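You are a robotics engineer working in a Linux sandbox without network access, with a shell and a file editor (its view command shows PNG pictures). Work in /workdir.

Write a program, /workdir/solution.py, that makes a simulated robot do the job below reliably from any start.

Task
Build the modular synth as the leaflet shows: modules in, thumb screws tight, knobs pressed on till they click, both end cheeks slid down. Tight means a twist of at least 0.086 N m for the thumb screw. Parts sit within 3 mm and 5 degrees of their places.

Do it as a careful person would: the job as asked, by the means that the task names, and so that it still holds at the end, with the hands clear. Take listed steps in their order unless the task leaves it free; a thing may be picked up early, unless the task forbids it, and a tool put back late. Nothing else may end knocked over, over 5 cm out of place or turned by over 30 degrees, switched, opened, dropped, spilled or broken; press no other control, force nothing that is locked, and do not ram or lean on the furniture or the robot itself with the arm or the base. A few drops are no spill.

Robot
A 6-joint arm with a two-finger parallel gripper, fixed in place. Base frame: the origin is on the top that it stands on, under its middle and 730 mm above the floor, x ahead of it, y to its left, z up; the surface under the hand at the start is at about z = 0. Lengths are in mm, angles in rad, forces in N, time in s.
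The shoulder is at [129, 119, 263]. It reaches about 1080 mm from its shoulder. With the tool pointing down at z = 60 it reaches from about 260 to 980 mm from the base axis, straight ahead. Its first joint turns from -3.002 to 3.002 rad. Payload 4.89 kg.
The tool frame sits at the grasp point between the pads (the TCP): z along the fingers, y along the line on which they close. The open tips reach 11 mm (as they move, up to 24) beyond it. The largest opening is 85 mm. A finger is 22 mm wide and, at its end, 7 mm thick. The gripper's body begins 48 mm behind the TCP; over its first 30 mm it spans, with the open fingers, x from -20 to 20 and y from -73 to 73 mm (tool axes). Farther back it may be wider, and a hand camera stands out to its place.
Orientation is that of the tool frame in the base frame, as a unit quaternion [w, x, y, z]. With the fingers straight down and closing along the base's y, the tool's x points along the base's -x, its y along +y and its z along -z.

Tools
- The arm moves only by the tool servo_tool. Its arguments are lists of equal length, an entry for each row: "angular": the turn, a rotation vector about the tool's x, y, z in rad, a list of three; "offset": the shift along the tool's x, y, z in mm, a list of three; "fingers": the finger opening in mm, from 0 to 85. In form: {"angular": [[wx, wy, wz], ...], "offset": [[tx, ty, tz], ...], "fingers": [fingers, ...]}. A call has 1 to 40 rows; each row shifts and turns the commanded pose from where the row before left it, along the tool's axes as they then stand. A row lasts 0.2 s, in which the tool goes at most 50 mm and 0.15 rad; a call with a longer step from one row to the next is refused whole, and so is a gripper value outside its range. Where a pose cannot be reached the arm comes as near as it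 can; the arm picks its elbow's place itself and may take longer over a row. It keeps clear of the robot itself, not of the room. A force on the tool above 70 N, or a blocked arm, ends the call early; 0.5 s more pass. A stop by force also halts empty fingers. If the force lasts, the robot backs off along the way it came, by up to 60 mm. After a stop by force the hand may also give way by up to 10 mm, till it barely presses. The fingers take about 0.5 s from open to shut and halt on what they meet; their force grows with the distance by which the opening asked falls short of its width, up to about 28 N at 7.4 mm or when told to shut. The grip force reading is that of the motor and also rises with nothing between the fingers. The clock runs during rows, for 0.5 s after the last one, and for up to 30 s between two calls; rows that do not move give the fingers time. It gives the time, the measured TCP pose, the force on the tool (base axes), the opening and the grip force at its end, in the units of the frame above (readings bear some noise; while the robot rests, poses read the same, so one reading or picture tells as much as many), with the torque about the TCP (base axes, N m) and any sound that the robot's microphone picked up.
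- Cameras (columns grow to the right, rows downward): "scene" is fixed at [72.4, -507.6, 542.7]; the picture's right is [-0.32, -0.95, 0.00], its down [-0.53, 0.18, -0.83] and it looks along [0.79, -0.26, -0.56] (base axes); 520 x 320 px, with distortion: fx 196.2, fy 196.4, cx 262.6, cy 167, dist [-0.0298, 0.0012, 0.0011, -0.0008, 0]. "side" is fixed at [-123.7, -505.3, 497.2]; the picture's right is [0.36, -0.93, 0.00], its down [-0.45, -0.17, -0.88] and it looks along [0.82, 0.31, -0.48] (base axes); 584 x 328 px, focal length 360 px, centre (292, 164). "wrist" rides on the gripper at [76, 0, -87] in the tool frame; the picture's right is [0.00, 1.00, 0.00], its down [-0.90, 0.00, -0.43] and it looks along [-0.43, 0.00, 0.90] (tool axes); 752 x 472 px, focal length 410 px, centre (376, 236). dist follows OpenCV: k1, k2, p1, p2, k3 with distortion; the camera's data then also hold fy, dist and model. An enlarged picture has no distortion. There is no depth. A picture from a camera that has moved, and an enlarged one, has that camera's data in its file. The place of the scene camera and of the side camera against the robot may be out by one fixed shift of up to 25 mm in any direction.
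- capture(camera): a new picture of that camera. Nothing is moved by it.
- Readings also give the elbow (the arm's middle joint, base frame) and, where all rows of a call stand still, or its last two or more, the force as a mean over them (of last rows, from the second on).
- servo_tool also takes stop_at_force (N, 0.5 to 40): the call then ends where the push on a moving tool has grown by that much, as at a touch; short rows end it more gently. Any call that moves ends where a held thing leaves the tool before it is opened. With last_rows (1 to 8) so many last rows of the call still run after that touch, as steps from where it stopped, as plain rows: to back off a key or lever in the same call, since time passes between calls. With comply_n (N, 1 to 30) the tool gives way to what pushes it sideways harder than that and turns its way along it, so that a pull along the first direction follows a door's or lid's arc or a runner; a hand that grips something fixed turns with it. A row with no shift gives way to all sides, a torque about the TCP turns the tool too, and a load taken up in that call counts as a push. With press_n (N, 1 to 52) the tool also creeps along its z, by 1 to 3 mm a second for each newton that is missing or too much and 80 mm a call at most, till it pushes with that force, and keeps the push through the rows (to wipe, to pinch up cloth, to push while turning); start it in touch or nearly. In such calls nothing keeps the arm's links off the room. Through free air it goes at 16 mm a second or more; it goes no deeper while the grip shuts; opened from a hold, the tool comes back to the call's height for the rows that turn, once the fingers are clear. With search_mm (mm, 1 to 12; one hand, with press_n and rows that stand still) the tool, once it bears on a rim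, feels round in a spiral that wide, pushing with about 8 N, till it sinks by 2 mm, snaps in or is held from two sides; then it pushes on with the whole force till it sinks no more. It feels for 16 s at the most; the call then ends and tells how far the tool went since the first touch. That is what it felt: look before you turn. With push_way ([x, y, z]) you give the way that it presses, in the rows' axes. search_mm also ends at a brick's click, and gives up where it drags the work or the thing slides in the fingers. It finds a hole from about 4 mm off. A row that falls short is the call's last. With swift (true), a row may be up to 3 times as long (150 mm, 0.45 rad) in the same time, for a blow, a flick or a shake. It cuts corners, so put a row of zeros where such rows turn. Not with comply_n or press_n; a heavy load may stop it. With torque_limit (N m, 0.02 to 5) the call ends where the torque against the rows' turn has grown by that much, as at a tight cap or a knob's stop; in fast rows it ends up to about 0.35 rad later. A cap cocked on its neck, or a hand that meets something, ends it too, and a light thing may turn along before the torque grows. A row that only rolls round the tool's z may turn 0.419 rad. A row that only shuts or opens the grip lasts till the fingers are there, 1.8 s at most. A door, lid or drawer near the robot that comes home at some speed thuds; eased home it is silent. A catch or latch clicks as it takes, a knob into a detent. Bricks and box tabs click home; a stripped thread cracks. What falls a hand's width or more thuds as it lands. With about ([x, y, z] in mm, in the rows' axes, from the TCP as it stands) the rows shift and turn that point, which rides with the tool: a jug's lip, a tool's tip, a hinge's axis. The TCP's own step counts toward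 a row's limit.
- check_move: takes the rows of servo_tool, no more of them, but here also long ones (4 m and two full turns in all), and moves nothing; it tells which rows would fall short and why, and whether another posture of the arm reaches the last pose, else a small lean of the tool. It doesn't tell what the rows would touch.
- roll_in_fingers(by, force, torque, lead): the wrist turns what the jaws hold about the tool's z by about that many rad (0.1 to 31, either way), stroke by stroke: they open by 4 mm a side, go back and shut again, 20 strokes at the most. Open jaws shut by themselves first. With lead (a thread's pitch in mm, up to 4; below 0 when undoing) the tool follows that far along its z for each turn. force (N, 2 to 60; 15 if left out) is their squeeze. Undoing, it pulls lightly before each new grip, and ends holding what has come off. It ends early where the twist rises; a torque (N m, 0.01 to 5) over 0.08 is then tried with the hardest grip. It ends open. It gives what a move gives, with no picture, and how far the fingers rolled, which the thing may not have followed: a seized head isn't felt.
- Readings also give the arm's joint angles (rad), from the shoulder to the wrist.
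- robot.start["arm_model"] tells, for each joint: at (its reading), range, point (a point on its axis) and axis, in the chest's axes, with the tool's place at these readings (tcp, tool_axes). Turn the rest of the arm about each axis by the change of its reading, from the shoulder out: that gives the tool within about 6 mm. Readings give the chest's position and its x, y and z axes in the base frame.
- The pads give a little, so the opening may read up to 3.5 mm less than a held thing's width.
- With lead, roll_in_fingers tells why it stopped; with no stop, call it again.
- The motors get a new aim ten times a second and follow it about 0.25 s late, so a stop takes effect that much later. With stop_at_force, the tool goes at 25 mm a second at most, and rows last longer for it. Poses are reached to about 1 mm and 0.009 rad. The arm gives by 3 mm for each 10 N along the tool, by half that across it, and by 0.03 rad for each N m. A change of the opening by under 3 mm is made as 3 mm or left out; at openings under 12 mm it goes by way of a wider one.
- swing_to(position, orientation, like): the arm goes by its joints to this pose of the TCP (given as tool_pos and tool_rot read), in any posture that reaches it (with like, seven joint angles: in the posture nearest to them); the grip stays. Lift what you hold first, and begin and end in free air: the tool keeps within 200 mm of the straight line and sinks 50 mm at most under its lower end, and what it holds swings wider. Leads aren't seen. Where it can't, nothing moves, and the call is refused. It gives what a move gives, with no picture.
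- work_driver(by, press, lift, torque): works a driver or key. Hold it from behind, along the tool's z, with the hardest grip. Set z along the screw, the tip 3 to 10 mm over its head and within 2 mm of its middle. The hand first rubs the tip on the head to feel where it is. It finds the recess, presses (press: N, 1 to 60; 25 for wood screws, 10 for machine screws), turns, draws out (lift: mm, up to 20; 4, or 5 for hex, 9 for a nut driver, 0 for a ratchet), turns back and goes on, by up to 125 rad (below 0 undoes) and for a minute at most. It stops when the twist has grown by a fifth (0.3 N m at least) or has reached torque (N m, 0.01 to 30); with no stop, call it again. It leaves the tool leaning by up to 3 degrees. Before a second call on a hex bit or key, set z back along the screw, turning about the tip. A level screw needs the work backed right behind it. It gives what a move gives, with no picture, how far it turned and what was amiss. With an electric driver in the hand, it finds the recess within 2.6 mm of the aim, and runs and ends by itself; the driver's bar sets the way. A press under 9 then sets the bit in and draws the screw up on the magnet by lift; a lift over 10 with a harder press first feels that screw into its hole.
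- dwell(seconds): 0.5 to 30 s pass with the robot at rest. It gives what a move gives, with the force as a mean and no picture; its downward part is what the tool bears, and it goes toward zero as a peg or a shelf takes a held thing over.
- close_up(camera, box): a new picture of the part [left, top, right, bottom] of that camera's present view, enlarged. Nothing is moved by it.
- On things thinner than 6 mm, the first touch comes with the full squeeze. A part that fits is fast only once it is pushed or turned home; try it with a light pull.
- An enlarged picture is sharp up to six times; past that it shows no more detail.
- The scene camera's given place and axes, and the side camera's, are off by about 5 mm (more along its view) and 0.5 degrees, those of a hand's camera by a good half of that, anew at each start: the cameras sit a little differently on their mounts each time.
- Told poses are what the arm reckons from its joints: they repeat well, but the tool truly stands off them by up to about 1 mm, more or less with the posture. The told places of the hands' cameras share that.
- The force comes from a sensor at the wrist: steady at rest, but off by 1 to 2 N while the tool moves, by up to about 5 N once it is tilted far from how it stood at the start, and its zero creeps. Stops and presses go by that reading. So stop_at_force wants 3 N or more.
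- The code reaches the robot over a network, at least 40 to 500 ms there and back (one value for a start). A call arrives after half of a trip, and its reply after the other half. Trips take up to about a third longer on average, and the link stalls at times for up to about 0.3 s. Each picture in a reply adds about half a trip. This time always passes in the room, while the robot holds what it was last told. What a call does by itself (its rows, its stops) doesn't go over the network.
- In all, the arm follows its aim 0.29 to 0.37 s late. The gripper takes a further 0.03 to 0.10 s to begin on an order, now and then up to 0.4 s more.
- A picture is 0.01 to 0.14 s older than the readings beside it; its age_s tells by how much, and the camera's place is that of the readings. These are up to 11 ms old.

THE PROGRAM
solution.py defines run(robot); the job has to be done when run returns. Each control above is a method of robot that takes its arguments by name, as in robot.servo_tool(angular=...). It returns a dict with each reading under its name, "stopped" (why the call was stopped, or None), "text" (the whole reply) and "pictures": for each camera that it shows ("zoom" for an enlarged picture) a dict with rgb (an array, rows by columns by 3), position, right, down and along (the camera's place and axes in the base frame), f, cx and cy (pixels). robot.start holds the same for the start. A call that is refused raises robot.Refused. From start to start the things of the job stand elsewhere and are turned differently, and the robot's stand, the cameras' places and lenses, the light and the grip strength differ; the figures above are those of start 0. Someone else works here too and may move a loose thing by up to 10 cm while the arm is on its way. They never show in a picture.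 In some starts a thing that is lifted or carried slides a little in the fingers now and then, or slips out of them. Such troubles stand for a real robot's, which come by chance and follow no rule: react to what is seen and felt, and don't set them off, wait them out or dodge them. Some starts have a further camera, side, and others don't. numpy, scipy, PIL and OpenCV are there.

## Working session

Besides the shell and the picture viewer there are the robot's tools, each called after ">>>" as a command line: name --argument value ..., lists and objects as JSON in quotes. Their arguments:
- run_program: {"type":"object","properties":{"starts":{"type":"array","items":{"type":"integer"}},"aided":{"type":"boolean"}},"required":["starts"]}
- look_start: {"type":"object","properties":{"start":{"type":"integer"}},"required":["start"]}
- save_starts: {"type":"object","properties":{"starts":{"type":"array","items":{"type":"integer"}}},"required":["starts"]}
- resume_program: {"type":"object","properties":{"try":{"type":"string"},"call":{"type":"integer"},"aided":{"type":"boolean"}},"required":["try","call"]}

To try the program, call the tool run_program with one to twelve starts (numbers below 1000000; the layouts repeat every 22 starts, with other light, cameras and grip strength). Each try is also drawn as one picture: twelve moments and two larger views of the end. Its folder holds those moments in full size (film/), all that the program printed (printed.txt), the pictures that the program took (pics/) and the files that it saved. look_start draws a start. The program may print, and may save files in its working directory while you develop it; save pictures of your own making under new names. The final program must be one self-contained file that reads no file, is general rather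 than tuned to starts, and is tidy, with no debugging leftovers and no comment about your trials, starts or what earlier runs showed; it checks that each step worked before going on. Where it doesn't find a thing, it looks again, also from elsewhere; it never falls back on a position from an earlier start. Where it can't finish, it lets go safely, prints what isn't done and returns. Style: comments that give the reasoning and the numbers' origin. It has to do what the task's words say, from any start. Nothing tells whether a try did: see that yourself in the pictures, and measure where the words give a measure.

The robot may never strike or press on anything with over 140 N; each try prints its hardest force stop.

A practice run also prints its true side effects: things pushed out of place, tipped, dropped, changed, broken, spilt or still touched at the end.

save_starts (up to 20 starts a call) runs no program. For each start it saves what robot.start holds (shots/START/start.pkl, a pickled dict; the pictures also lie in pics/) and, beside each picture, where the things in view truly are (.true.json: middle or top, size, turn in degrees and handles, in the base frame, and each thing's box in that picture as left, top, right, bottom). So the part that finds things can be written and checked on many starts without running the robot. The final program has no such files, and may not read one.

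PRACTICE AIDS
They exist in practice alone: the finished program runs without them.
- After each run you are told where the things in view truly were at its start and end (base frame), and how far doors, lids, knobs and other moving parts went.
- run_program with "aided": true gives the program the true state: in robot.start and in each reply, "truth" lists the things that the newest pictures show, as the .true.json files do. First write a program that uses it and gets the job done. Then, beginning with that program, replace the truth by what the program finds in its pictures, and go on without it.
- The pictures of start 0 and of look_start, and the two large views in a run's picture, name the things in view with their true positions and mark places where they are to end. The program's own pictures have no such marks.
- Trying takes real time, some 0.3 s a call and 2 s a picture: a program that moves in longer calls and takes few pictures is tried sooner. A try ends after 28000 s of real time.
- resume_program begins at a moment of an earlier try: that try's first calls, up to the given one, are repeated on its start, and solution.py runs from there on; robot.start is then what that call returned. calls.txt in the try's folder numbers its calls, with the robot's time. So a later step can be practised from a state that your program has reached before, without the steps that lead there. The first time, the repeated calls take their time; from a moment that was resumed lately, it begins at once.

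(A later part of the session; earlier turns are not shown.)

```bash
cd /workdir; cat src/60_arm.py src/70_job.py | head -c 29500
```

```text
# ------------------------------------------------------------------------------------------------
# The arm: moves, the gripper and the wrist camera
# ------------------------------------------------------------------------------------------------

class Arm:
    def __init__(self, robot):
        self.robot, self.reading, self.lens = robot, robot.start, Lens()
        # Rows count from the commanded pose, which the arm only follows in steps of 1 mm and
        # 0.009 rad. Keeping track of it stops those steps from adding up.
        self.aimed, self.opening = self.tool, min(self.width, 85.0)
        # What the fingers hold, as a thing in the tool frame, and how wide it was when they closed.
        self.held, self.held_width = None, 0.0
        self.heard = []
        first = Picture(robot.start["pictures"]["wrist"], self.lens, self.tool, self.width)
        self.camera_in_tool, self.optics = inverse(self.tool) @ first.told, (first.size, first.focal)

    @property
    def tool(self):
        w, x, y, z = self.reading["tool_rot"]
        return pose(Rotation.from_quat([x, y, z, w]).as_matrix(), self.reading["tool_pos"])

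    @property
    def joints(self):
        return np.delete(self.reading["joint angles"], 2)

    @property
    def width(self):
        return self.reading["gripper_width"]

    @property
    def carried(self):
        return self.held.at(self.tool @ self.held.frame)

    def call(self, name, aimed=None, **arguments):
        try:
            self.reading = getattr(self.robot, name)(**arguments)
        except self.robot.Refused as refusal:
            raise Trouble(f"{name} was refused: {refusal}") from refusal
        arrived = aimed is not None and not self.reading["stopped"] and "out of reach" not in self.reading["text"]
        # The arm stands within half a step of its commanded pose; any more is an error of the tracking.
        ahead = inverse(self.tool) @ aimed if arrived else pose()
        self.aimed = self.tool @ shift(np.clip(ahead[:3, 3], -0.6, 0.6)) @ turn(np.clip(turn_between(pose(), ahead), -0.005, 0.005))
        self.heard += [row for row in self.reading["text"].splitlines() if row.startswith("heard")]
        # Even a module's panel or a screw's shank would keep the fingers 2 mm apart.
        if self.held is not None and self.width < 1.2:
            name, self.held = self.held.name, None
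            raise Lost(f"the {name} left the fingers")
        return self.reading["stopped"]

    def follow(self, poses, touch=None):
        """Go through the poses. With touch, stop where the push grows by that many N and say if it did."""
        poses = [self.aimed, *poses]
        for first in range(0, len(poses) - 1, 40):
            pairs = list(zip(poses[first:first + 40], poses[first + 1:]))
            stopped = self.call(
                "servo_tool", pairs[-1][1], angular=[turn_between(*pair).tolist() for pair in pairs],
                offset=[(inverse(here) @ there)[:3, 3].tolist() for here, there in pairs],
                fingers=[float(self.opening)] * len(pairs), **({"stop_at_force": touch} if touch else {}))
            if stopped and touch:
                return True
            if stopped:
                raise Blocked(f"a move was stopped: {stopped}")
        if distance(self.tool, poses[-1]) > 12:
            self.aimed = self.tool
            raise Blocked("a move fell short")
        return False

    def along(self, *goals, step=20.0, touch=None):
        """Go in straight lines through the goals, by step mm a row."""
        legs = zip([self.aimed, *goals], goals)
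        return self.follow([row for leg in legs for row in straight(*leg, step)] + [goals[-1]], touch)

    def rise(self, height, step=20.0):
        self.along(shift(height * Z) @ self.aimed, step=step)

    def set_fingers(self, opening):
        self.opening = opening
        self.follow([self.aimed] * 3)

    def picture(self, *things, margin=10.0):
        """A new wrist picture: the whole view, or enlarged so that things and a margin round them fill it."""
        if things:
            size, focal = self.optics
            into = inverse(self.tool @ self.camera_in_tool @ self.lens.error)
            local = np.vstack([apply(into @ thing.frame, thing.shape.points) for thing in things])
            depth = np.maximum(local[:, 2:], 30)
            low, high = (np.clip(pick(size / 2 + focal * (local[:, :2] + side * margin) / depth, axis=0), 0, size)
                         for pick, side in ((np.min, -1), (np.max, 1)))
            # Enlarging shows more detail up to six times.
            half = size / 2 * max(((high - low) / size).max(), 1 / 5.5)
            middle = np.clip((low + high) / 2, half, size - half)
            corners = np.rint(np.r_[middle - half, middle + half]).astype(int).tolist()
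            data = self.robot.close_up(camera="wrist", box=corners)["pictures"]["zoom"]
        else:
            data = self.robot.capture(camera="wrist")["pictures"]["wrist"]
        return Picture(data, self.lens, self.tool, self.width, self.held and self.carried)


# ------------------------------------------------------------------------------------------------
# The job
# ------------------------------------------------------------------------------------------------

class Seat:
    """Where a part ends, in the skiff's frame.

    host is the seat of the module that the part goes into, if any. way lists the points (outward, up)
    by which it goes there: at the first it is about to meet what it fits into, and at the last the
    fingers let go.
    """

    def __init__(self, label, name, shape, frame, host, way):
        self.label, self.name, self.shape, self.frame, self.host, self.way = label, name, shape, frame, host, way


def list_seats():
    """The leaflet's steps in their order."""
    panel = RAIL_TOP + PANEL_THICK
    # A module's can has to pass between the rails, beside pins that end 59 mm up.
    modules = [Seat(f"{name} module", name, MODULE, flat(x, 0, 0, MODULE_SEATED), None, [(0, 59 - MODULE_SEATED), (0, 0)])
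               for name, x in zip(MODULES, BAYS)]
    # A tight screw's collar lies on the panel. It stands by itself once its tip is 2 mm into the rail.
    screws = [Seat(f"thumb screw of the {module.name}", "screw", SCREW, flat(x, HOLE_Y, 0, panel - 10), module, [(0, 10), (0, 5.5)])
              for module, x in zip(modules, BAYS)]
    # A knob clicks home just above the nut, 11.5 mm down the shaft.
    knobs = [Seat(f"{row} {name}", name, KNOB, flat(x, y, 0, panel + 3.5), module, [(0, 11.5), (0, 4)])
             for name, module, x in zip(KNOBS, modules, BAYS) for row, y in (("rear", SHAFT_Y), ("front", -SHAFT_Y))]
    # A cheek keeps off the rails' ends until the dovetail's tapered top is in its slot, and ends on the
    # floor plate. The inner finger cannot follow it below the panels.
    cheeks = [Seat(f"{end} cheek", "cheek", CHEEK, flat(side * (RAIL_END + CHEEK_HALF + 0.3), 0, yaw, FLOOR_TOP), None,
                   [(1.5, panel - FLOOR_TOP), (1.5, 40), (0, 35), (0, 9)])
              for end, side, yaw in (("left", -1, np.pi), ("right", 1, 0))]
    return modules + screws + knobs + cheeks


# Camera places (x, y, z, yaw, pitch) for an overview: two rows along the table, above the leaflet's
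# top, and two views across it.
STATIONS = ((250, -130, 480, 0, 0.2), (430, -130, 480, 0, 0.2), (610, -130, 480, 0, 0.2), (790, -100, 410, 0, -0.1),
            (830, -200, 400, -1.3, 0), (750, -400, 410, 0, -0.1), (600, -400, 480, 0, 0.2), (420, -400, 480, 0, 0.2),
            (240, -400, 480, 0, 0.2), (400, -130, 480, -1.8, 0.1))
# Each new overview is shifted and turned (x, y, yaw), so that it sees what was hidden before.
DETOURS = ((0, 0, 0), (-50, 50, -0.3), (25, -25, -0.5), (-20, 20, 0.25))
# Views (yaw, pitch, distance) that differ enough to tell the camera's error from the skiff's place.
SKIFF_VIEWS = ((-2.2, 0.1, 280), (-0.9, -0.45, 300), (-0.2, 0.45, 400), (0.9, 0, 240), (2.2, 0.1, 280))

# Where a part lands beside its hole, the aim is shifted by each of these in turn (mm, in the seat's axes).
PROBES = ((0, 0), (0, 0), (1, 0), (-1, 0), (0, 1), (0, -1), (1.3, 1.3), (-1.3, -1.3), (1.3, -1.3), (-1.3, 1.3))

# A screw's tip feels for the panel this far along the rail from its hole.
BESIDE = 7.0

# Mishaps come singly, so a step that has failed this often will not work.
ATTEMPTS = 12

# The wrist's force reading is off by up to 2 N while it moves, so a touch is twice that.
TOUCH = 4.0
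# The task asks for 0.086 N m; the wrist's reading of it wavers by about 0.02.
TIGHT, PITCH = 0.11, 0.7


class Builder:
    def __init__(self, robot):
        self.arm, self.world = Arm(robot), World(Kinematics(robot.start))
        self.seats, self.finished = list_seats(), []
        self.surveys = 0

    # ---- moving and looking ----

    def travel(self, goal, opening=None):
        arm = self.arm
        if opening is not None and arm.held is None:
            arm.opening = opening
        width = arm.held_width if arm.held else arm.opening
        # Still rows give the fingers time to narrow, and at the end they let the arm, which lags by a
        # third of a second, come to rest before a picture.
        narrowing = [arm.aimed] * 3 if arm.width > width + 10 else []
        try:
            arm.follow(narrowing + self.world.route(arm.aimed, arm.joints, goal, width, arm.held) + [goal])
        except Blocked:
            self.world.barred.append(goal)
            raise

    def pictures_from(self, poses, *things):
        """Pictures from those of the poses that the arm can get to."""
        pictures = []
        for tool in poses:
            if self.world.spare(tool, 85, self.world.things(), self.arm.held) >= 10:
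                self.travel(tool, 85.0)
                pictures.append(self.arm.picture(*things, margin=25))
        if len(pictures) < 3:
            raise Trouble("there are too few places to look from")
        return pictures

    def find_view(self, thing, liking, nearest=250):
        """Go to the free place that shows a thing best, and whose line of sight is liked most."""
        for away in nearest * np.array([1, 1.3, 1.7]):
            views = list(self.world.views(thing, away))
            if views:
                return self.travel(max(views, key=lambda view: view[2] + liking(view[1]))[0], 85.0)
        raise Trouble(f"there is no place to look at the {thing.name} from")

    def look_at(self, thing, liking=lambda sight: 0.0, nearest=250):
        self.find_view(thing, liking, nearest)
        return self.arm.picture(thing, margin=14)

    # ---- finding ----

    def survey(self):
        """Find the room, the skiff and all loose parts anew."""
        arm, world = self.arm, self.world
        x, y, aside = DETOURS[self.surveys % len(DETOURS)]
        self.surveys += 1
        if world.room is None:
            arm.rise(max(380 - arm.tool[2, 3], 0), 40)
        pictures = self.pictures_from(shift(np.add(place, (x, y, 0))) @ downward(yaw + aside, pitch) @ shift(-CAMERA_AT)
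                                      for *place, yaw, pitch in STATIONS)
        if world.skiff is None:
            # Most of the middle of the work space is bare table.
            middle = level(0, 5)[40:85, 25:85]
            arm.lens.table = np.nanmedian([picture.sample(middle, picture.tints) for picture in pictures], axis=(0, 1, 2))
        if world.skiff is None or support(world.assembly, pictures, world.around_assembly()) < SURE:
            self.locate_skiff(pictures)
        survey = Survey(pictures)
        room = Room(survey)
        fixed = [world.skiff, *map(world.seated, world.filled)]
        for thing in fixed:
            survey.strike(thing)
        wanted = world.wanted(self.seats)
        if arm.held:
            wanted.remove(arm.held.name)
        world.strip, world.loose = find_parts(survey, wanted, [room.leaflet, *fixed])
        room.note_clutter(survey)
        world.room = room

    def locate_skiff(self, overview):
        """Find the skiff and which way round it stands, and on first sight calibrate the camera on it."""
        arm, world = self.arm, self.world
        survey = Survey(overview)
        room, shape = Room(survey), skiff_with(world.modules)
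        worth, skiff = find_skiff(survey, shape)
        if worth < FAINT:
            raise Lost("the skiff was not found")
        survey.strike(skiff)
        room.note_clutter(survey)
        first = world.skiff is None
        world.room, world.skiff, world.strip, world.loose = room, Thing("skiff", SKIFF, skiff.frame), None, []
        top = apply(skiff.frame, RAIL_TOP * Z)
        outward = np.arctan2(top[1], top[0] - 60) - 0.25
        pictures = self.pictures_from((aimed_at(top, outward + yaw, pitch, away) for yaw, pitch, away in SKIFF_VIEWS), skiff)
        ends = [fit_resting(end, pictures, [], reach=12) for end in (skiff, turned_round(skiff))]
        if first:
            ends = [calibrate(arm.lens, ends[0], pictures, [])]
            ends.append(turned_round(ends[0]))
        skiff = max(ends, key=lambda end: evidence(end, pictures, []) if world.modules else hole_depth(end, pictures))
        if first:
            skiff = calibrate(arm.lens, skiff, pictures, [])
        if support(skiff, pictures, []) < SURE:
            world.skiff = None if first else world.skiff
            raise Lost("what looked like the skiff is something else")
        world.skiff = world.skiff.at(skiff.frame)

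    def inspect(self, part):
        """Look closely at a loose part: is it there, is it what it seemed, and which way round is it?"""
        world, name = self.world, part.name
        others = world.things(but=part)
        if part.shape is CHEEK:
            # The slot shows in a slanting view of a broad face, and the other face is plain.
            pictures = [self.look_at(part, lambda sight: min(side * sight @ part.frame[:3, 0], 0.6)) for side in (-1, 1)]
        else:
            pictures = [self.look_at(part)]
        worth, seen = 1.0, part
        if part.shape.flanks:
            # A round thing may have rolled a little.
            worth, seen = max((find_small(name, x, y, world.strip, pictures, others)
                               for x, y, _ in (part.bulk, colour_middle(name, part.bulk, pictures[0]))), key=lambda pair: pair[0])
        if seen.shape is KNOB and seen.stage == 1:
            # Only a look along a knob on its side tells which end has the bore.
            pictures = [self.look_at(seen, lambda sight: abs(sight @ seen.frame[:3, 2]))]
        if worth >= SURE and seen.shape is not SCREW:
            worth, seen = either_end(seen, pictures, others)
        if worth < SURE:
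            part.name = "clutter"
            return False
        part.name, part.shape, part.frame = seen.name, seen.shape, seen.frame
        return seen.name == name

    def candidates(self, name):
        """The loose parts that a close look bears out as the kind wanted, the likeliest first.

        There are no more of them than empty seats; any further likeness belongs to something else.
        """
        parts = (part for part in list(self.world.loose) if part.name == name and self.inspect(part))
        return itertools.islice(parts, self.world.wanted(self.seats).count(name))

    # ---- picking up and putting down ----

    def fetch(self, seat):
        """End up holding a part for the seat, in a grasp that can put it there."""
        place = self.world.place_of(seat)
        # At worst another part is moved out of the way, and this one is set down at every stage of RESTS.
        for _ in range(6):
            blocked = []
            for part in self.candidates(seat.name):
                grasp = self.world.direct_grasp(part, place)
                if grasp:
                    return self.take(part, grasp)
                if self.bring_nearer(part):
                    break
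                blocked.append(part)
            else:
                if not any(self.inspect(other) and self.bring_nearer(other) for part in blocked for other in self.world.blockers(part, place)):
                    break
        self.world.barred.clear()
        raise Lost(f"no {seat.name} was found that the hand can get at")

    def bring_nearer(self, part):
        """Move a part to a free place from which it can be taken to its seat. False if there is no way."""
        seat = next((seat for seat in self.seats if seat.name == part.name and seat not in self.world.filled), None)
        plan = seat and self.world.relay(part, self.world.place_of(seat))
        if plan:
            self.take(part, plan[0])
            self.put_down([plan[1]])
        return bool(plan)

    def take(self, part, grasp):
        arm, world = self.arm, self.world
        self.travel(grasp.hover, grasp.opening)
        pictures, others = [arm.picture(part)], world.things(but=part)
        seen = fit_resting(part, pictures, others, reach=4)
        if merit(seen, pictures, others) < FAINT:
            raise Lost(f"the {part.name} is no longer where it was")
        correction = seen.frame @ inverse(part.frame)
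        tool, part.frame = correction @ grasp.tool, seen.frame
        if arm.along(between(correction @ grasp.hover, tool, 0.5), tool, step=5, touch=TOUCH) and distance(arm.tool, tool) > 2.5:
            self.back_out(grasp, f"the hand met something on its way to the {part.name}")
        arm.set_fingers(0.0)
        # A part that lies askew or has toppled may turn between the pads, and only needs to be held.
        low, high = (7, grasp.width + 9) if grasp.askew or part.stage else (grasp.width - 2.5, grasp.width + 2.5)
        if not low < arm.width < high:
            self.back_out(grasp, f"the fingers closed to {arm.width:.0f} mm on the {part.name}, not to {grasp.width:.0f}")
        world.loose.remove(part)
        arm.held, arm.held_width = grasp.held, min(arm.width, grasp.width)
        arm.along(shift(UNSEAT * Z) @ tool, correction @ grasp.lifted, step=12)

    def back_out(self, grasp, reason):
        """Give up a grasp, and see to it that the next one is different."""
        self.world.barred.append(grasp.tool)
        self.arm.set_fingers(grasp.opening)
        self.arm.along(grasp.hover)
        raise Lost(reason)

    def measure_held(self, picture):
        arm = self.arm
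        worth, seen = fit_held(arm.carried, picture.of_carried(), apply(arm.tool, (tip_depth(arm.held_width) - 6) * Z))
        if worth < SURE:
            raise Trouble(f"the {seen.name} does not sit in the fingers as it should")
        arm.held = seen.at(inverse(arm.tool) @ seen.frame)

    def let_go(self):
        arm = self.arm
        part, arm.held = arm.carried, None
        arm.set_fingers(arm.held_width + LET_GO)
        arm.rise(70, 12)
        return part

    def put_down(self, places):
        """Set what is held on the table, in the first of the places that the hand can get to."""
        arm, world = self.arm, self.world
        for place in places:
            for tool in world.ways_to(place, arm.held, arm.held_width, world.things())[:1]:
                self.travel(shift(30 * Z) @ tool)
                arm.along(shift(-4 * Z) @ tool, step=2, touch=TOUCH)
                world.loose.insert(0, self.let_go().at(place.frame))
                return
        raise Trouble(f"there is no place to put the {arm.held.name} down")

    # ---- building ----

    def refit(self, seat, picture):
        """Refit the skiff, and the module that a seat belongs to."""
        world = self.world
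        others = world.around_assembly()
        seen = fit(world.assembly, [picture], others, [[4, 0, 0, 0, 0, 0], [0, 4, 0, 0, 0, 0], [0, 0, 0, 0, 0, 0.02]],
                   world.seated(seat).middle, reach=4)
        if support(seen, [picture], others) < SURE:
            raise Lost("the skiff is no longer where it was")
        world.skiff = world.skiff.at(seen.frame)
        if seat.host:
            module = fit_resting(world.seated(seat.host), [picture], world.things(but=seat.host), reach=1.5)
            world.offsets[seat.host] = inverse(world.skiff.frame) @ module.frame @ inverse(seat.host.frame)

    def measure_skiff(self, seat):
        """Measure a seat and what the hand holds in one picture, so that they share its errors."""
        arm = self.arm
        picture = arm.picture(self.world.seated(seat.host or seat), *[arm.carried] if arm.held else [], margin=15)
        if arm.held:
            self.measure_held(picture)
        self.refit(seat, picture)

    def measure_hole(self, seat):
        """Where a screw's hole shows, from where it was thought to be, while the tip rests beside it.

        The camera sees a held screw at a flat slant, at which height and distance cannot be told apart.
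        With the tip and the hole in one plane, a picture gives the step between them all the same.
        """
        arm, world = self.arm, self.world
        picture = arm.picture(arm.carried, margin=12)
        self.measure_held(picture)
        module, tip = world.seated(seat.host), arm.carried.frame[:3, 3]
        sight, above = tip - picture.eye, apply(inverse(module.frame), tip)[2] - PANEL_TOP
        if abs(above) > 3.5:
            raise Trouble(f"the screw's tip met something {above:.0f} mm above the panel")
        guess = module.at(shift(above * sight / sight[2]) @ module.frame)
        seen = fit(guess, [picture], world.things(but=seat.host), [[2, 0, 0, 0, 0, 0], [0, 2, 0, 0, 0, 0]], reach=2)
        return seen.middle - module.middle

    def aim(self, seat, offset, near=None):
        """The tool pose, turned like the present one, that has the held part at an offset from its seat."""
        arm, frame = self.arm, self.world.seated(seat).frame @ shift(offset)
        if seat.shape.flanks:
            frame = frame @ turn(yaw_of(inverse(frame) @ (arm.aimed if near is None else near) @ arm.held.frame) * Z)
        return frame @ inverse(arm.held.frame)

    def lower(self, seat, miss):
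        """Try to lower the held part into its seat. If it lands on something else, lift it off again."""
        arm, ((outward, meets), *_, (_, last)) = self.arm, seat.way
        arm.along(self.aim(seat, (outward, 0, meets + 5)), step=10, touch=2 * TOUCH)
        self.measure_skiff(seat)
        # A part that ends on something is sent 2 mm farther, so that the touch tells when it is there.
        stops = [self.aim(seat, (x + miss[0], miss[1], z)) for x, z in [(outward, meets + 3), *seat.way[:-1], (0, last or -2)]]
        arm.along(stops[0], step=4)
        arm.along(*stops[1:], step=1.5, touch=2.5 * TOUCH)
        self.measure_held(arm.picture(arm.carried))
        height = (inverse(self.world.seated(seat).frame) @ arm.carried.frame)[2, 3]
        if height > last + 2.5:
            arm.rise(meets + 5 - height, 4)
        return height <= last + 2.5

    def thread(self, seat, miss):
        """Try to stand the held screw in its hole. If it lands on the rim, lift it off again."""
        arm, ((_, meets), (_, last)) = self.arm, seat.way
        arm.along(self.aim(seat, (BESIDE, 0, meets + 5)), step=10, touch=2 * TOUCH)
        if not arm.along(self.aim(seat, (BESIDE, 0, meets - 7)), step=1.5, touch=TOUCH):
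            raise Trouble("the screw's tip does not find the panel")
        error, panel = shift(self.measure_hole(seat)), arm.carried.frame[2, 3]
        arm.along(shift(3 * Z) @ arm.aimed, error @ self.aim(seat, (*miss, meets + 3)), step=4)
        arm.along(error @ self.aim(seat, (*miss, last - 1)), step=1.5, touch=1.5 * TOUCH)
        # On the rim of the rail's hole, the tip gets up to 3.2 mm under the panel's top.
        depth = panel - arm.carried.frame[2, 3]
        if depth < 3.9:
            arm.rise(depth + 5, 4)
        return depth >= 3.9

    def insert(self, seat):
        """Bring the held part into its seat and let go."""
        arm, world = self.arm, self.world
        ways = world.ways_to(world.place_of(seat), arm.held, arm.held_width, world.things())
        if not ways:
            raise Trouble(f"the {seat.name} cannot be put in as it is held")
        outward, meets = seat.way[0]
        self.travel(self.aim(seat, (outward, 0, meets + 40), ways[0]))
        self.measure_skiff(seat)
        attempt = self.thread if seat.shape is SCREW else self.lower
        if not any(attempt(seat, miss) for miss in PROBES):
            raise Trouble(f"the {seat.label} does not go in")
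        self.let_go()
        world.filled.append(seat)

    def measure_seated(self, seat):
        """How far above its seat a part is. Raises Lost if it is not there."""
        world = self.world
        self.find_view(world.seated(seat), lambda sight: min(np.hypot(*sight[:2]), 0.7))
        pictures = [self.arm.picture(world.seated(seat.host or seat), margin=25)]
        if seat.host:
            self.refit(seat, pictures[0])
        part, others, rise = world.seated(seat), world.things(but=seat), seat.way[-1][1] / 2
        seen = fit(part.at(shift(rise * Z) @ part.frame), pictures, others,
                   [[0, 0, rise + 3, 0, 0, 0], [0.5, 0, 0, 0, 0, 0], [0, 0.5, 0, 0, 0, 0]], reach=rise + 3)
        if merit(seen, pictures, others) < FAINT:
            world.filled.remove(seat)
            raise Lost(f"the {seat.label} is not in its place")
        return seen.frame[2, 3] - part.frame[2, 3]

    def hand_over(self, point, opening, rise, yaws):
        """Bring the fingertips, pointing down, to rise mm above a point. Returns their pose at the point."""
        world = self.world
        poses = [shift(point) @ downward(yaw, pitch) @ shift(-tip_depth(opening) * Z) for pitch in (0, -0.15, -0.3) for yaw in yaws]
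        things = world.things()
        free = [tool for tool in poses if world.spare_along([shift(up * Z) @ tool for up in (3, 15, rise)], opening, things) >= 0]
        if not free:
            raise Trouble("the hand cannot get at the skiff from above")
        tool = min(free, key=lambda tool: abs(world.kinematics.solve(tool)[5]) + 100 * (1 + tool[2, 2]))
        self.travel(shift(rise * Z) @ tool, opening)
        return tool

    def tighten(self, seat, height):
        """Turn a screw by its head until the twist has risen to TIGHT."""
        arm, world = self.arm, self.world
        # The tips stay 4 mm above the panel when the screw is down.
        grip = apply(world.seated(seat).frame, (0, 0, 14.5 + height))
        tool = self.hand_over(grip, 28.0, 45, yaw_of(world.skiff.frame) + np.arange(8) * np.pi / 4)
        before = world.seated(seat).frame
        self.measure_skiff(seat)
        tool = shift(world.seated(seat).frame[:3, 3] - before[:3, 3]) @ tool
        if arm.along(shift(20 * Z) @ tool, tool, step=4, touch=TOUCH):
            raise Trouble(f"the hand met something on its way to the {seat.label}")
        stopped = None
        for _ in range(6):
            stopped = stopped or arm.call("roll_in_fingers", by=25, force=15, torque=TIGHT, lead=PITCH)
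        arm.opening = arm.width
        arm.rise(60, 15)
        if "torque asked" not in (stopped or ""):
            raise Trouble(f"the {seat.label} did not come tight: {stopped}")

    def press(self, seat, height, force):
        """Push a part down with the closed fingertips."""
        arm, world = self.arm, self.world
        top = apply(world.seated(seat).frame, (0, 0, seat.shape.high[2]))
        tool = self.hand_over(top + max(height, 0) * Z, 0.0, 30, yaw_of(world.skiff.frame) + np.arange(4) * np.pi / 2)
        arm.along(shift(4 * Z) @ tool, step=8, touch=TOUCH)
        # The arm gives by 0.3 mm for each newton.
        arm.along(shift(-(max(height, 0) + 0.3 * force + 4) * Z) @ tool, step=1.5, touch=force)
        arm.along(shift(40 * Z) @ tool, step=15)

    def finish(self, seat, sounds):
        """Do what a part needs after it is let go, and check that it is home."""
        arm = self.arm
        height = self.measure_seated(seat)
        for force in (22, 28, 34):
            if seat.shape is SCREW:
                self.tighten(seat, height)
            elif seat.shape is KNOB or height > 1.5:
                self.press(seat, height, force)
            else:
                return
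            height = self.measure_seated(seat)
            if height < 1.5 and (seat.shape is not KNOB or any("snap" in sound for sound in arm.heard[sounds:])):
                return
        raise Trouble(f"the {seat.label} is not home: it stands {height:.1f} mm high")

    def withdraw(self):
        """Back off upward from wherever a step broke off. No plan is needed for the way just come."""
        arm = self.arm
        with contextlib.suppress(Trouble):
            arm.along(shift(np.clip(200 - arm.tool[2, 3], 0, 70) * Z) @ arm.aimed, step=5, touch=3 * TOUCH)

    def unburden(self, seat):
        """Set down what is held, if possible so that it can be taken straight to its seat again."""
        part, world = self.arm.carried, self.world
        stopovers = world.stopovers(part.shape, RESTS[part.shape][0][0], world.free_spots(None))
        good = (stopover for stopover in stopovers if world.leads_on(part, world.place_of(seat), stopover))
        self.put_down(itertools.chain(good, world.last_resorts(part)))

    def build(self, seat):
        """One step of the leaflet. After a mishap, everything is looked for anew."""
        arm, world, sounds, trouble = self.arm, self.world, len(self.arm.heard), None
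        for _ in range(ATTEMPTS):
            try:
                if trouble or world.sk
```

```bash
cd /workdir; cat src/60_arm.py src/70_job.py | tail -c +29501
```

```text
iff is None:
                    self.survey()
                # A fresh grasp is the cure for a part that sits badly in the fingers.
                if arm.held and not isinstance(trouble, Lost):
                    self.unburden(seat)
                if seat not in world.filled:
                    if arm.held is None:
                        self.fetch(seat)
                    sounds = len(arm.heard)
                    self.insert(seat)
                self.finish(seat, sounds)
                self.finished.append(seat)
                world.barred.clear()
                return
            except Trouble as latest:
                trouble = latest
                print(f"{seat.label}: {trouble}")
                self.withdraw()
        raise Trouble(f"giving up on the {seat.label}")

    def review(self):
        """Look over the whole synth, and name each seat whose part does not show in it."""
        world = self.world
        across = world.skiff.frame[:3, 1]
        pictures = [self.look_at(world.assembly, lambda sight: min(side * sight @ across, 0.3), 330) for side in (-1, 1)]
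        for seat in self.seats:
            part, others = world.seated(seat), world.things(but=seat)
            if max(support(fit_resting(part, [picture], others, 2), [picture], others) for picture in pictures) < SURE:
                yield seat

    def work(self):
        for seat in self.seats:
            self.build(seat)
        for seat in self.review():
            self.finished.remove(seat)
            self.build(seat)

    def leave(self):
        """End with empty hands, clear of the work."""
        if self.arm.held:
            self.put_down(self.world.last_resorts(self.arm.carried))
        self.travel(HUB, 85.0)


def run(robot):
    builder = Builder(robot)
    for stage in (builder.work, builder.leave):
        try:
            stage()
        except Trouble as trouble:
            print(trouble)
    left = [seat.label for seat in builder.seats if seat not in builder.finished]
    print("Not done: " + ", ".join(left) if left else "The synth is built.")
```

```bash
cd /workdir; cat src/40_survey.py
```

```text
# ------------------------------------------------------------------------------------------------
# Finding: colours, seen from several sides and laid on level maps, tell where to measure
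# ------------------------------------------------------------------------------------------------

# A colour is a middle and a spread of Picture.tints. Taken against the table's, the two hues stay
# within a few hundredths under any light; the brightness varies with shadow and gloss.
COLOURS = {
    "table": ((0.005, 0, -0.25), (0.06, 0.115, 1.1)),
    "strip": ((0.085, -0.09, 0), (0.05, 0.09, 0.7)),
    "oscillator": ((-0.13, 0.24, 0.4), (0.08, 0.12, 0.75)),
    "filter": ((-0.11, 0.22, -1.0), (0.1, 0.14, 0.55)),
    "envelope": ((-0.07, 0.07, 0.35), (0.05, 0.09, 0.5)),
    "amplifier": ((-0.72, 0.26, -0.5), (0.4, 0.2, 0.8)),
    "cheek": ((0.15, 0, -0.7), (0.1, 0.18, 0.7)),
    "screw": ((0.13, -0.85, -0.3), (0.25, 0.5, 1.3)),
    "red knob": ((0.8, 0.15, -0.4), (0.45, 0.3, 1.0)),
    "yellow knob": ((0.08, -0.85, -0.2), (0.25, 0.5, 1.3)),
    "blue knob": ((-0.52, 0.72, -0.3), (0.3, 0.35, 1.0)),
    "white knob": ((-0.1, 0.18, 0.25), (0.08, 0.13, 0.75)),
}

# The leaflet's order, bay by bay, with the knobs that match each module's rings.
MODULES = ("oscillator", "filter", "envelope", "amplifier")
KNOBS = ("red knob", "yellow knob", "blue knob", "white knob")
GOLDEN = ("screw", "yellow knob")

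# A true part has a merit of 0.35 to 0.7. What is over FAINT is worth a closer look.
FAINT, SURE = 0.17, 0.35

# The maps cover what the arm can reach in front of it and to its right, where the work is laid out.
CELL = 2.0
MAP_X, MAP_Y = np.arange(40, 1240, CELL), np.arange(-800, 200, CELL)


def level(z, coarse=1):
    return np.stack(np.meshgrid(MAP_X[::coarse], MAP_Y[::coarse], [z]), axis=-1)[:, :, 0]


def matches(field, halves, count, is_round=False, yaws=None):
    """The best places for a patch that is high in the field and low round it: (score, x, y, yaw)."""
    size = int((np.hypot(*halves) + 14) / CELL)
    x, y = np.meshgrid(*[np.arange(-size, size + 1) * CELL] * 2)
    best, best_yaw = np.full(field.shape, -1.0, np.float32), np.zeros(field.shape)
    for yaw in [0.0] if is_round else np.arange(0, 180, 4) * DEG if yaws is None else yaws:
        along, across = x * np.cos(yaw) + y * np.sin(yaw), y * np.cos(yaw) - x * np.sin(yaw)
        beyond = np.hypot(x, y) - halves[0] if is_round else np.maximum(abs(along) - halves[0], abs(across) - halves[1])
        inside, around = beyond < 0, (beyond > 3) & (beyond < 11)
        score = cv2.filter2D(field, -1, inside / inside.sum() - around / around.sum(), borderType=cv2.BORDER_CONSTANT)
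        best_yaw[score > best] = yaw
        best = np.maximum(best, score)
    found = []
    for _ in range(count):
        row, column = np.unravel_index(best.argmax(), best.shape)
        found.append((best[row, column], MAP_X[column], MAP_Y[row], best_yaw[row, column]))
        cv2.circle(best, (column, row), int(max(0.7 * max(halves), 18) / CELL), -1, -1)
    return found


class Survey:
    """Pictures from high up. Pixels that are explained are struck out, so they cannot mislead."""

    def __init__(self, pictures):
        self.pictures = pictures
        self.open = [~np.any([picture.silhouette(blind, 4) for blind in picture.blinds], axis=0) for picture in pictures]
        self.struck = []
        self.wood = [picture.likeness(COLOURS["table"]) for picture in pictures]

    def strike(self, thing, margin=2):
        self.struck.append(thing)
        for picture, mask in zip(self.pictures, self.open):
            mask &= ~picture.silhouette(thing, margin)

    def votes(self, images, points):
        """For each point, the sum of the images over the open pixels that show it, and their number."""
        both = [np.nan_to_num(picture.sample(points, np.dstack([image * mask, mask]).astype(np.float32)))
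                for picture, image, mask in zip(self.pictures, images, self.open)]
        return np.moveaxis(np.sum(both, axis=0), -1, 0)

    def field(self, name, z):
        """A map of the share of views that see a colour at height z. Only true heights line up."""
        images = [picture.likeness(COLOURS[name]) for picture in self.pictures] if name else [1 - wood for wood in self.wood]
        yes, views = self.votes(images, level(z))
        return yes / (views + 0.3)


class Room:
    """What stands round the work: two walls, the leaflet, and whatever else is on the table."""

    def __init__(self, survey):
        yes, views = survey.votes(survey.wood, level(0))
        bare = ndimage.binary_opening(yes > 0.45 * views + 0.1, iterations=3)
        labels = ndimage.label(bare)[0]
        bare = labels == np.bincount(labels[bare]).argmax()
        # The table stands in a corner. The floor beside it is wooden too, but seems to end nearer.
        self.far = np.percentile(np.where(bare, MAP_X, -np.inf).max(axis=1)[bare.any(axis=1)], 75)
        self.side = np.percentile(np.where(bare.T, MAP_Y, np.inf).min(axis=1)[bare.any(axis=0)], 10)
        for picture, mask in zip(survey.pictures, survey.open):
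            rays = np.dstack([*np.meshgrid(*[(np.arange(size) + 0.5 - centre) / picture.focal for size, centre
                                             in zip(picture.size, picture.centre)]), np.ones(mask.shape)]) @ picture.camera[:3, :3].T
            ground = picture.eye - rays * picture.eye[2] / np.minimum(rays[..., 2:], -1e-6)
            mask &= (ground[..., 0] < self.far - 3) & (ground[..., 1] > self.side + 3)
        self.leaflet = self.find_leaflet(survey)
        self.bare, self.heights = bare, np.zeros(level(0, 2).shape[:2])

    def find_leaflet(self, survey):
        """The leaflet stands with its foot near the side wall. Its lower edge runs nearly along x."""
        field = survey.field(None, 0) * (MAP_Y < self.side + LEAFLET_FOOT + 40)[:, None]
        _, x, y, _ = matches(field, (LEAFLET_HALF, LEAFLET_FOOT / 2), 1, yaws=[0.0])[0]
        # The table behind it is in shadow and may pass for a part of it, so its edges decide.
        guesses = [Thing("leaflet", LEAFLET, flat(x + aside, self.side + LEAFLET_FOOT, 0) @ turn(LEAFLET_LEAN * X)) for aside in (-70, 0, 70)]
        twists = [[40, 0, 0, 0, 0, 0], [0, 20, 0, 0, 0, 0], [0, 0, 0, 0, 0, 0.07]]
        leaflet = max((fit(guess, survey.pictures, [], twists, guess.frame[:3, 3], reach=30) for guess in guesses),
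                      key=lambda fitted: support(fitted, survey.pictures, []))
        survey.strike(leaflet, 4)
        survey.strike(Thing("foot", Shape([box(span(LEAFLET_HALF), (-LEAFLET_FOOT, 0), (0, 2))]), leaflet.frame @ turn(-LEAFLET_LEAN * X)), 4)
        return leaflet

    def note_clutter(self, survey):
        """Heights of what is left unexplained. Where any view sees the table through a place, it is empty."""
        yes, views = survey.votes(survey.wood, level(0))
        standing = ndimage.binary_opening((yes < 0.3) & (views > 0.9), np.ones((2, 2)))[::2, ::2]
        # A known thing's dark shadow is no clutter.
        for thing in (thing for thing in survey.struck if thing.shape is not LEAFLET):
            standing[standing] = thing.gap(level(thing.middle[2], 2)[standing]) > 10
            # The table under it will be bare once it is taken away.
            self.bare[~self.bare] = thing.gap(level(thing.middle[2])[~self.bare]) < 15
        for z in [*range(10, 60, 10), *range(60, 281, 20)]:
            self.heights[standing] = z + 12
            standing &= survey.votes(survey.wood, level(z, 2))[0] < 0.3
        self.heights = ndimage.maximum_filter(self.heights, 5)

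    def height(self, points):
        cells = np.rint((points[:, 1::-1] - (MAP_Y[0], MAP_X[0])) / (2 * CELL)).astype(int)
        return self.heights[tuple(np.clip(cells, 0, np.array(self.heights.shape) - 1).T)]


def paint(thing, pictures, others):
    """How well a thing's silhouette agrees with the patch of its colour, from 0 to 1."""
    area = coloured = both = 0.0
    steps = np.linspace(-1, 1, 26) * (thing.shape.radius + 4)
    for picture in pictures:
        sight = unit(thing.middle - picture.eye)
        across = unit(np.cross(sight, picture.camera[:3, 1]))
        points = (thing.middle + steps[:, None, None] * across + steps[:, None] * np.cross(sight, across)).reshape(-1, 3)
        points = points[picture.shows(points, thing, others)]
        if len(points):
            behind = points + 2 * (points - picture.eye)
            inside = thing.hides(picture.eye, behind, 0)
            # A toppled module shows its bare can rather than its panel.
            plain = thing.shape is MODULE and thing.frame[2, 2] < 0.7
            like = abs(plain - picture.likeness(COLOURS["table" if plain else thing.name], points))
            like *= thing.hides(picture.eye, behind, 6)
            area, coloured, both = area + inside.sum(), coloured + like.sum(), both + like[inside].sum()
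    return both ** 2 / max(area * coloured, 100)


def merit(thing, pictures, others):
    return support(thing, pictures, others) * paint(thing, pictures, others)


def turned_round(thing, axis=Z):
    """A thing turned by half a turn about one of its own axes, through its middle."""
    return thing.at(twisted(thing.frame, thing.middle, np.r_[0, 0, 0, np.pi * thing.frame[:3, :3] @ axis]))


def evidence(thing, pictures, others):
    """How many more of a thing's edge samples are borne out than the 0.3 that chance would bear out."""
    return (borne_out(thing, pictures, others) - 0.3).sum()


def find_skiff(survey, shape):
    """The skiff is the largest patch of anything but wood. Which end is which is left open."""
    found = []
    for _, x, y, yaw in matches(survey.field(None, 40) ** 3, (112, 69), 4):
        skiff = fit_resting(Thing("skiff", shape, flat(x, y, yaw)), survey.pictures, [], reach=18)
        found.append((support(skiff, survey.pictures, []), skiff))
    return max(found, key=lambda pair: pair[0])


def hole_depth(skiff, pictures):
    """How much darker than the rail the holes show. The pins on the other rail are about as bright."""
    depths = []
    for picture, x in itertools.product(pictures, BAYS):
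        shades = picture.sample(apply(skiff.frame, [(x + aside, HOLE_Y, RAIL_TOP) for aside in (0, -7, 7)]))
        depths.append(shades[1:].mean() - shades[0].mean())
    return np.nanmedian(depths)


def small_poses(name, x, y, strip):
    """The ways in which a knob or a screw can rest with its bulk at x, y, in lists of like ones."""
    shape = SCREW if name == "screw" else KNOB
    ways = [[flat(x, y, yaw) @ rest for yaw in np.arange(0, 360, 20 if abs(rest[2, 2]) < 0.9 else 360) * DEG] for [rest] in RESTS[shape]]
    if shape is SCREW and strip is not None:
        holes = [strip.frame @ shift((along, 0, STRIP_TOP - 10)) for along in STRIP_HOLES]
        ways += [[hole] for hole in holes if np.hypot(hole[0, 3] - x, hole[1, 3] - y) < 20]
    return [[Thing(name, shape, frame) for frame in frames] for frames in ways]


def best_of(guesses, pictures, others, reach, tries=3):
    """Fit the guesses whose colour agrees best, and return the best one with its merit."""
    guesses = sorted(guesses, key=lambda guess: -paint(guess, pictures, others))[:tries]
    fitted = [fit_resting(guess, pictures, others, reach) for guess in guesses]
    return max(((merit(thing, pictures, others), thing) for thing in fitted), key=lambda pair: pair[0])


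def either_end(part, pictures, others):
    """A part whose outline is the same from both ends, fitted the right way round, with its merit.

    Each picture is fitted by itself, for the arm's pose is told wrongly by up to 1 mm, anew in each.
    """
    axes = {MODULE: [Z], CHEEK: [Z, X, Y], KNOB: [X]}[part.shape]
    # Parts seldom land upside down, so it takes a few samples more to believe that.
    leads = np.array([4.0 * (end.stage == 0) for end in (part, *(turned_round(part, axis) for axis in axes))])
    fits = []
    for picture in pictures:
        seen = fit_resting(part, [picture], others, 8)
        fits.append([fit_resting(end, [picture], others, 2) for end in (seen, *(turned_round(seen, axis) for axis in axes))])
        leads += [evidence(end, [picture], others) for end in fits[-1]]
    chosen = [ends[leads.argmax()] for ends in fits]
    return max(((merit(end, [picture], others), end) for end, picture in zip(chosen, pictures)), key=lambda pair: pair[0])


def colour_middle(name, point, picture):
    """The middle of the patch of a part's colour that shows nearest to a point, at the point's height."""
    steps = np.stack(np.meshgrid(*[np.arange(-14.0, 15)] * 2, [0.0]), axis=-1).reshape(-1, 3)
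    for _ in range(4):
        like = np.nan_to_num(picture.likeness(COLOURS[name], point + steps))
        point = point + like @ steps / (like.sum() + 1)
    return point


def find_large(survey, name, others):
    """The best match for an upright module, cheek or strip, with its merit."""
    shape, z, halves = {"cheek": (CHEEK, 35, (8, 69)), "strip": (STRIP, 18, (100, 18))}.get(name, (MODULE, 28, (25, 64)))
    guesses = [Thing(name, shape, flat(x, y, yaw)) for _, x, y, yaw in matches(survey.field(name, z) ** 2, halves, 2)]
    return best_of(guesses, survey.pictures, others, 12)


def find_toppled(survey, name, others):
    """The best match for a module or a cheek that rests in any other way, with its merit."""
    shape, found = CHEEK if name == "cheek" else MODULE, []
    for rest in itertools.chain(*RESTS[shape][1:]):
        size = np.ptp(apply(rest, shape.points), axis=0)
        field = survey.field(name if shape is CHEEK else None, 0.6 * size[2]) ** 2
        guesses = [Thing(name, shape, flat(x, y, yaw) @ rest) for _, x, y, yaw in matches(field, 0.47 * size[:2], 3)]
        found.append(best_of(guesses, survey.pictures, others, 12, tries=1))
    return max(found, key=lambda pair: pair[0])


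def find_small(name, x, y, strip, pictures, others):
    """The best match for a knob or a screw near x, y. Brass and yellow differ in shape alone."""
    ways = [guesses for name in (GOLDEN if name in GOLDEN else [name]) for guesses in small_poses(name, x, y, strip)]
    return max((best_of(guesses, pictures, others, 4) for guesses in ways), key=lambda pair: pair[0])


def find_parts(survey, wanted, others):
    """The strip, if there is one, and what may be the wanted parts, the likeliest first."""
    found, missing = [], []
    for name in (name for name in wanted if name in (*MODULES, "cheek")):
        worth, part = find_large(survey, name, others + [part for _, part in found])
        if worth > SURE:
            found.append((worth, part))
            survey.strike(part, 3)
        else:
            missing.append((worth, part))
    worth, strip = find_large(survey, "strip", others + [part for _, part in found])
    strip = strip if worth > FAINT else None
    for upright in missing:
        worth, part = max(upright, find_toppled(survey, upright[1].name, others + [part for _, part in found]), key=lambda pair: pair[0])
        if worth > FAINT:
            found.append((worth, part))
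            survey.strike(part, 3)
    others = others + [part for _, part in found] + [strip] * (strip is not None)
    for name, count in collections.Counter(GOLDEN[0] if name in GOLDEN else name for name in wanted).items():
        for score, x, y, _ in matches(survey.field(name, 9), (8, 8), count + 2, True) if name in ("screw", *KNOBS) else ():
            worth, part = find_small(name, x, y, strip, survey.pictures, others) if score > 0.2 else (0, None)
            if worth > FAINT:
                found.append((worth, part))
    parts = [part for _, part in sorted(found, key=lambda pair: -pair[0])]
    for thing in parts + [strip] * (strip is not None):
        survey.strike(thing, 3)
    return strip, parts
```

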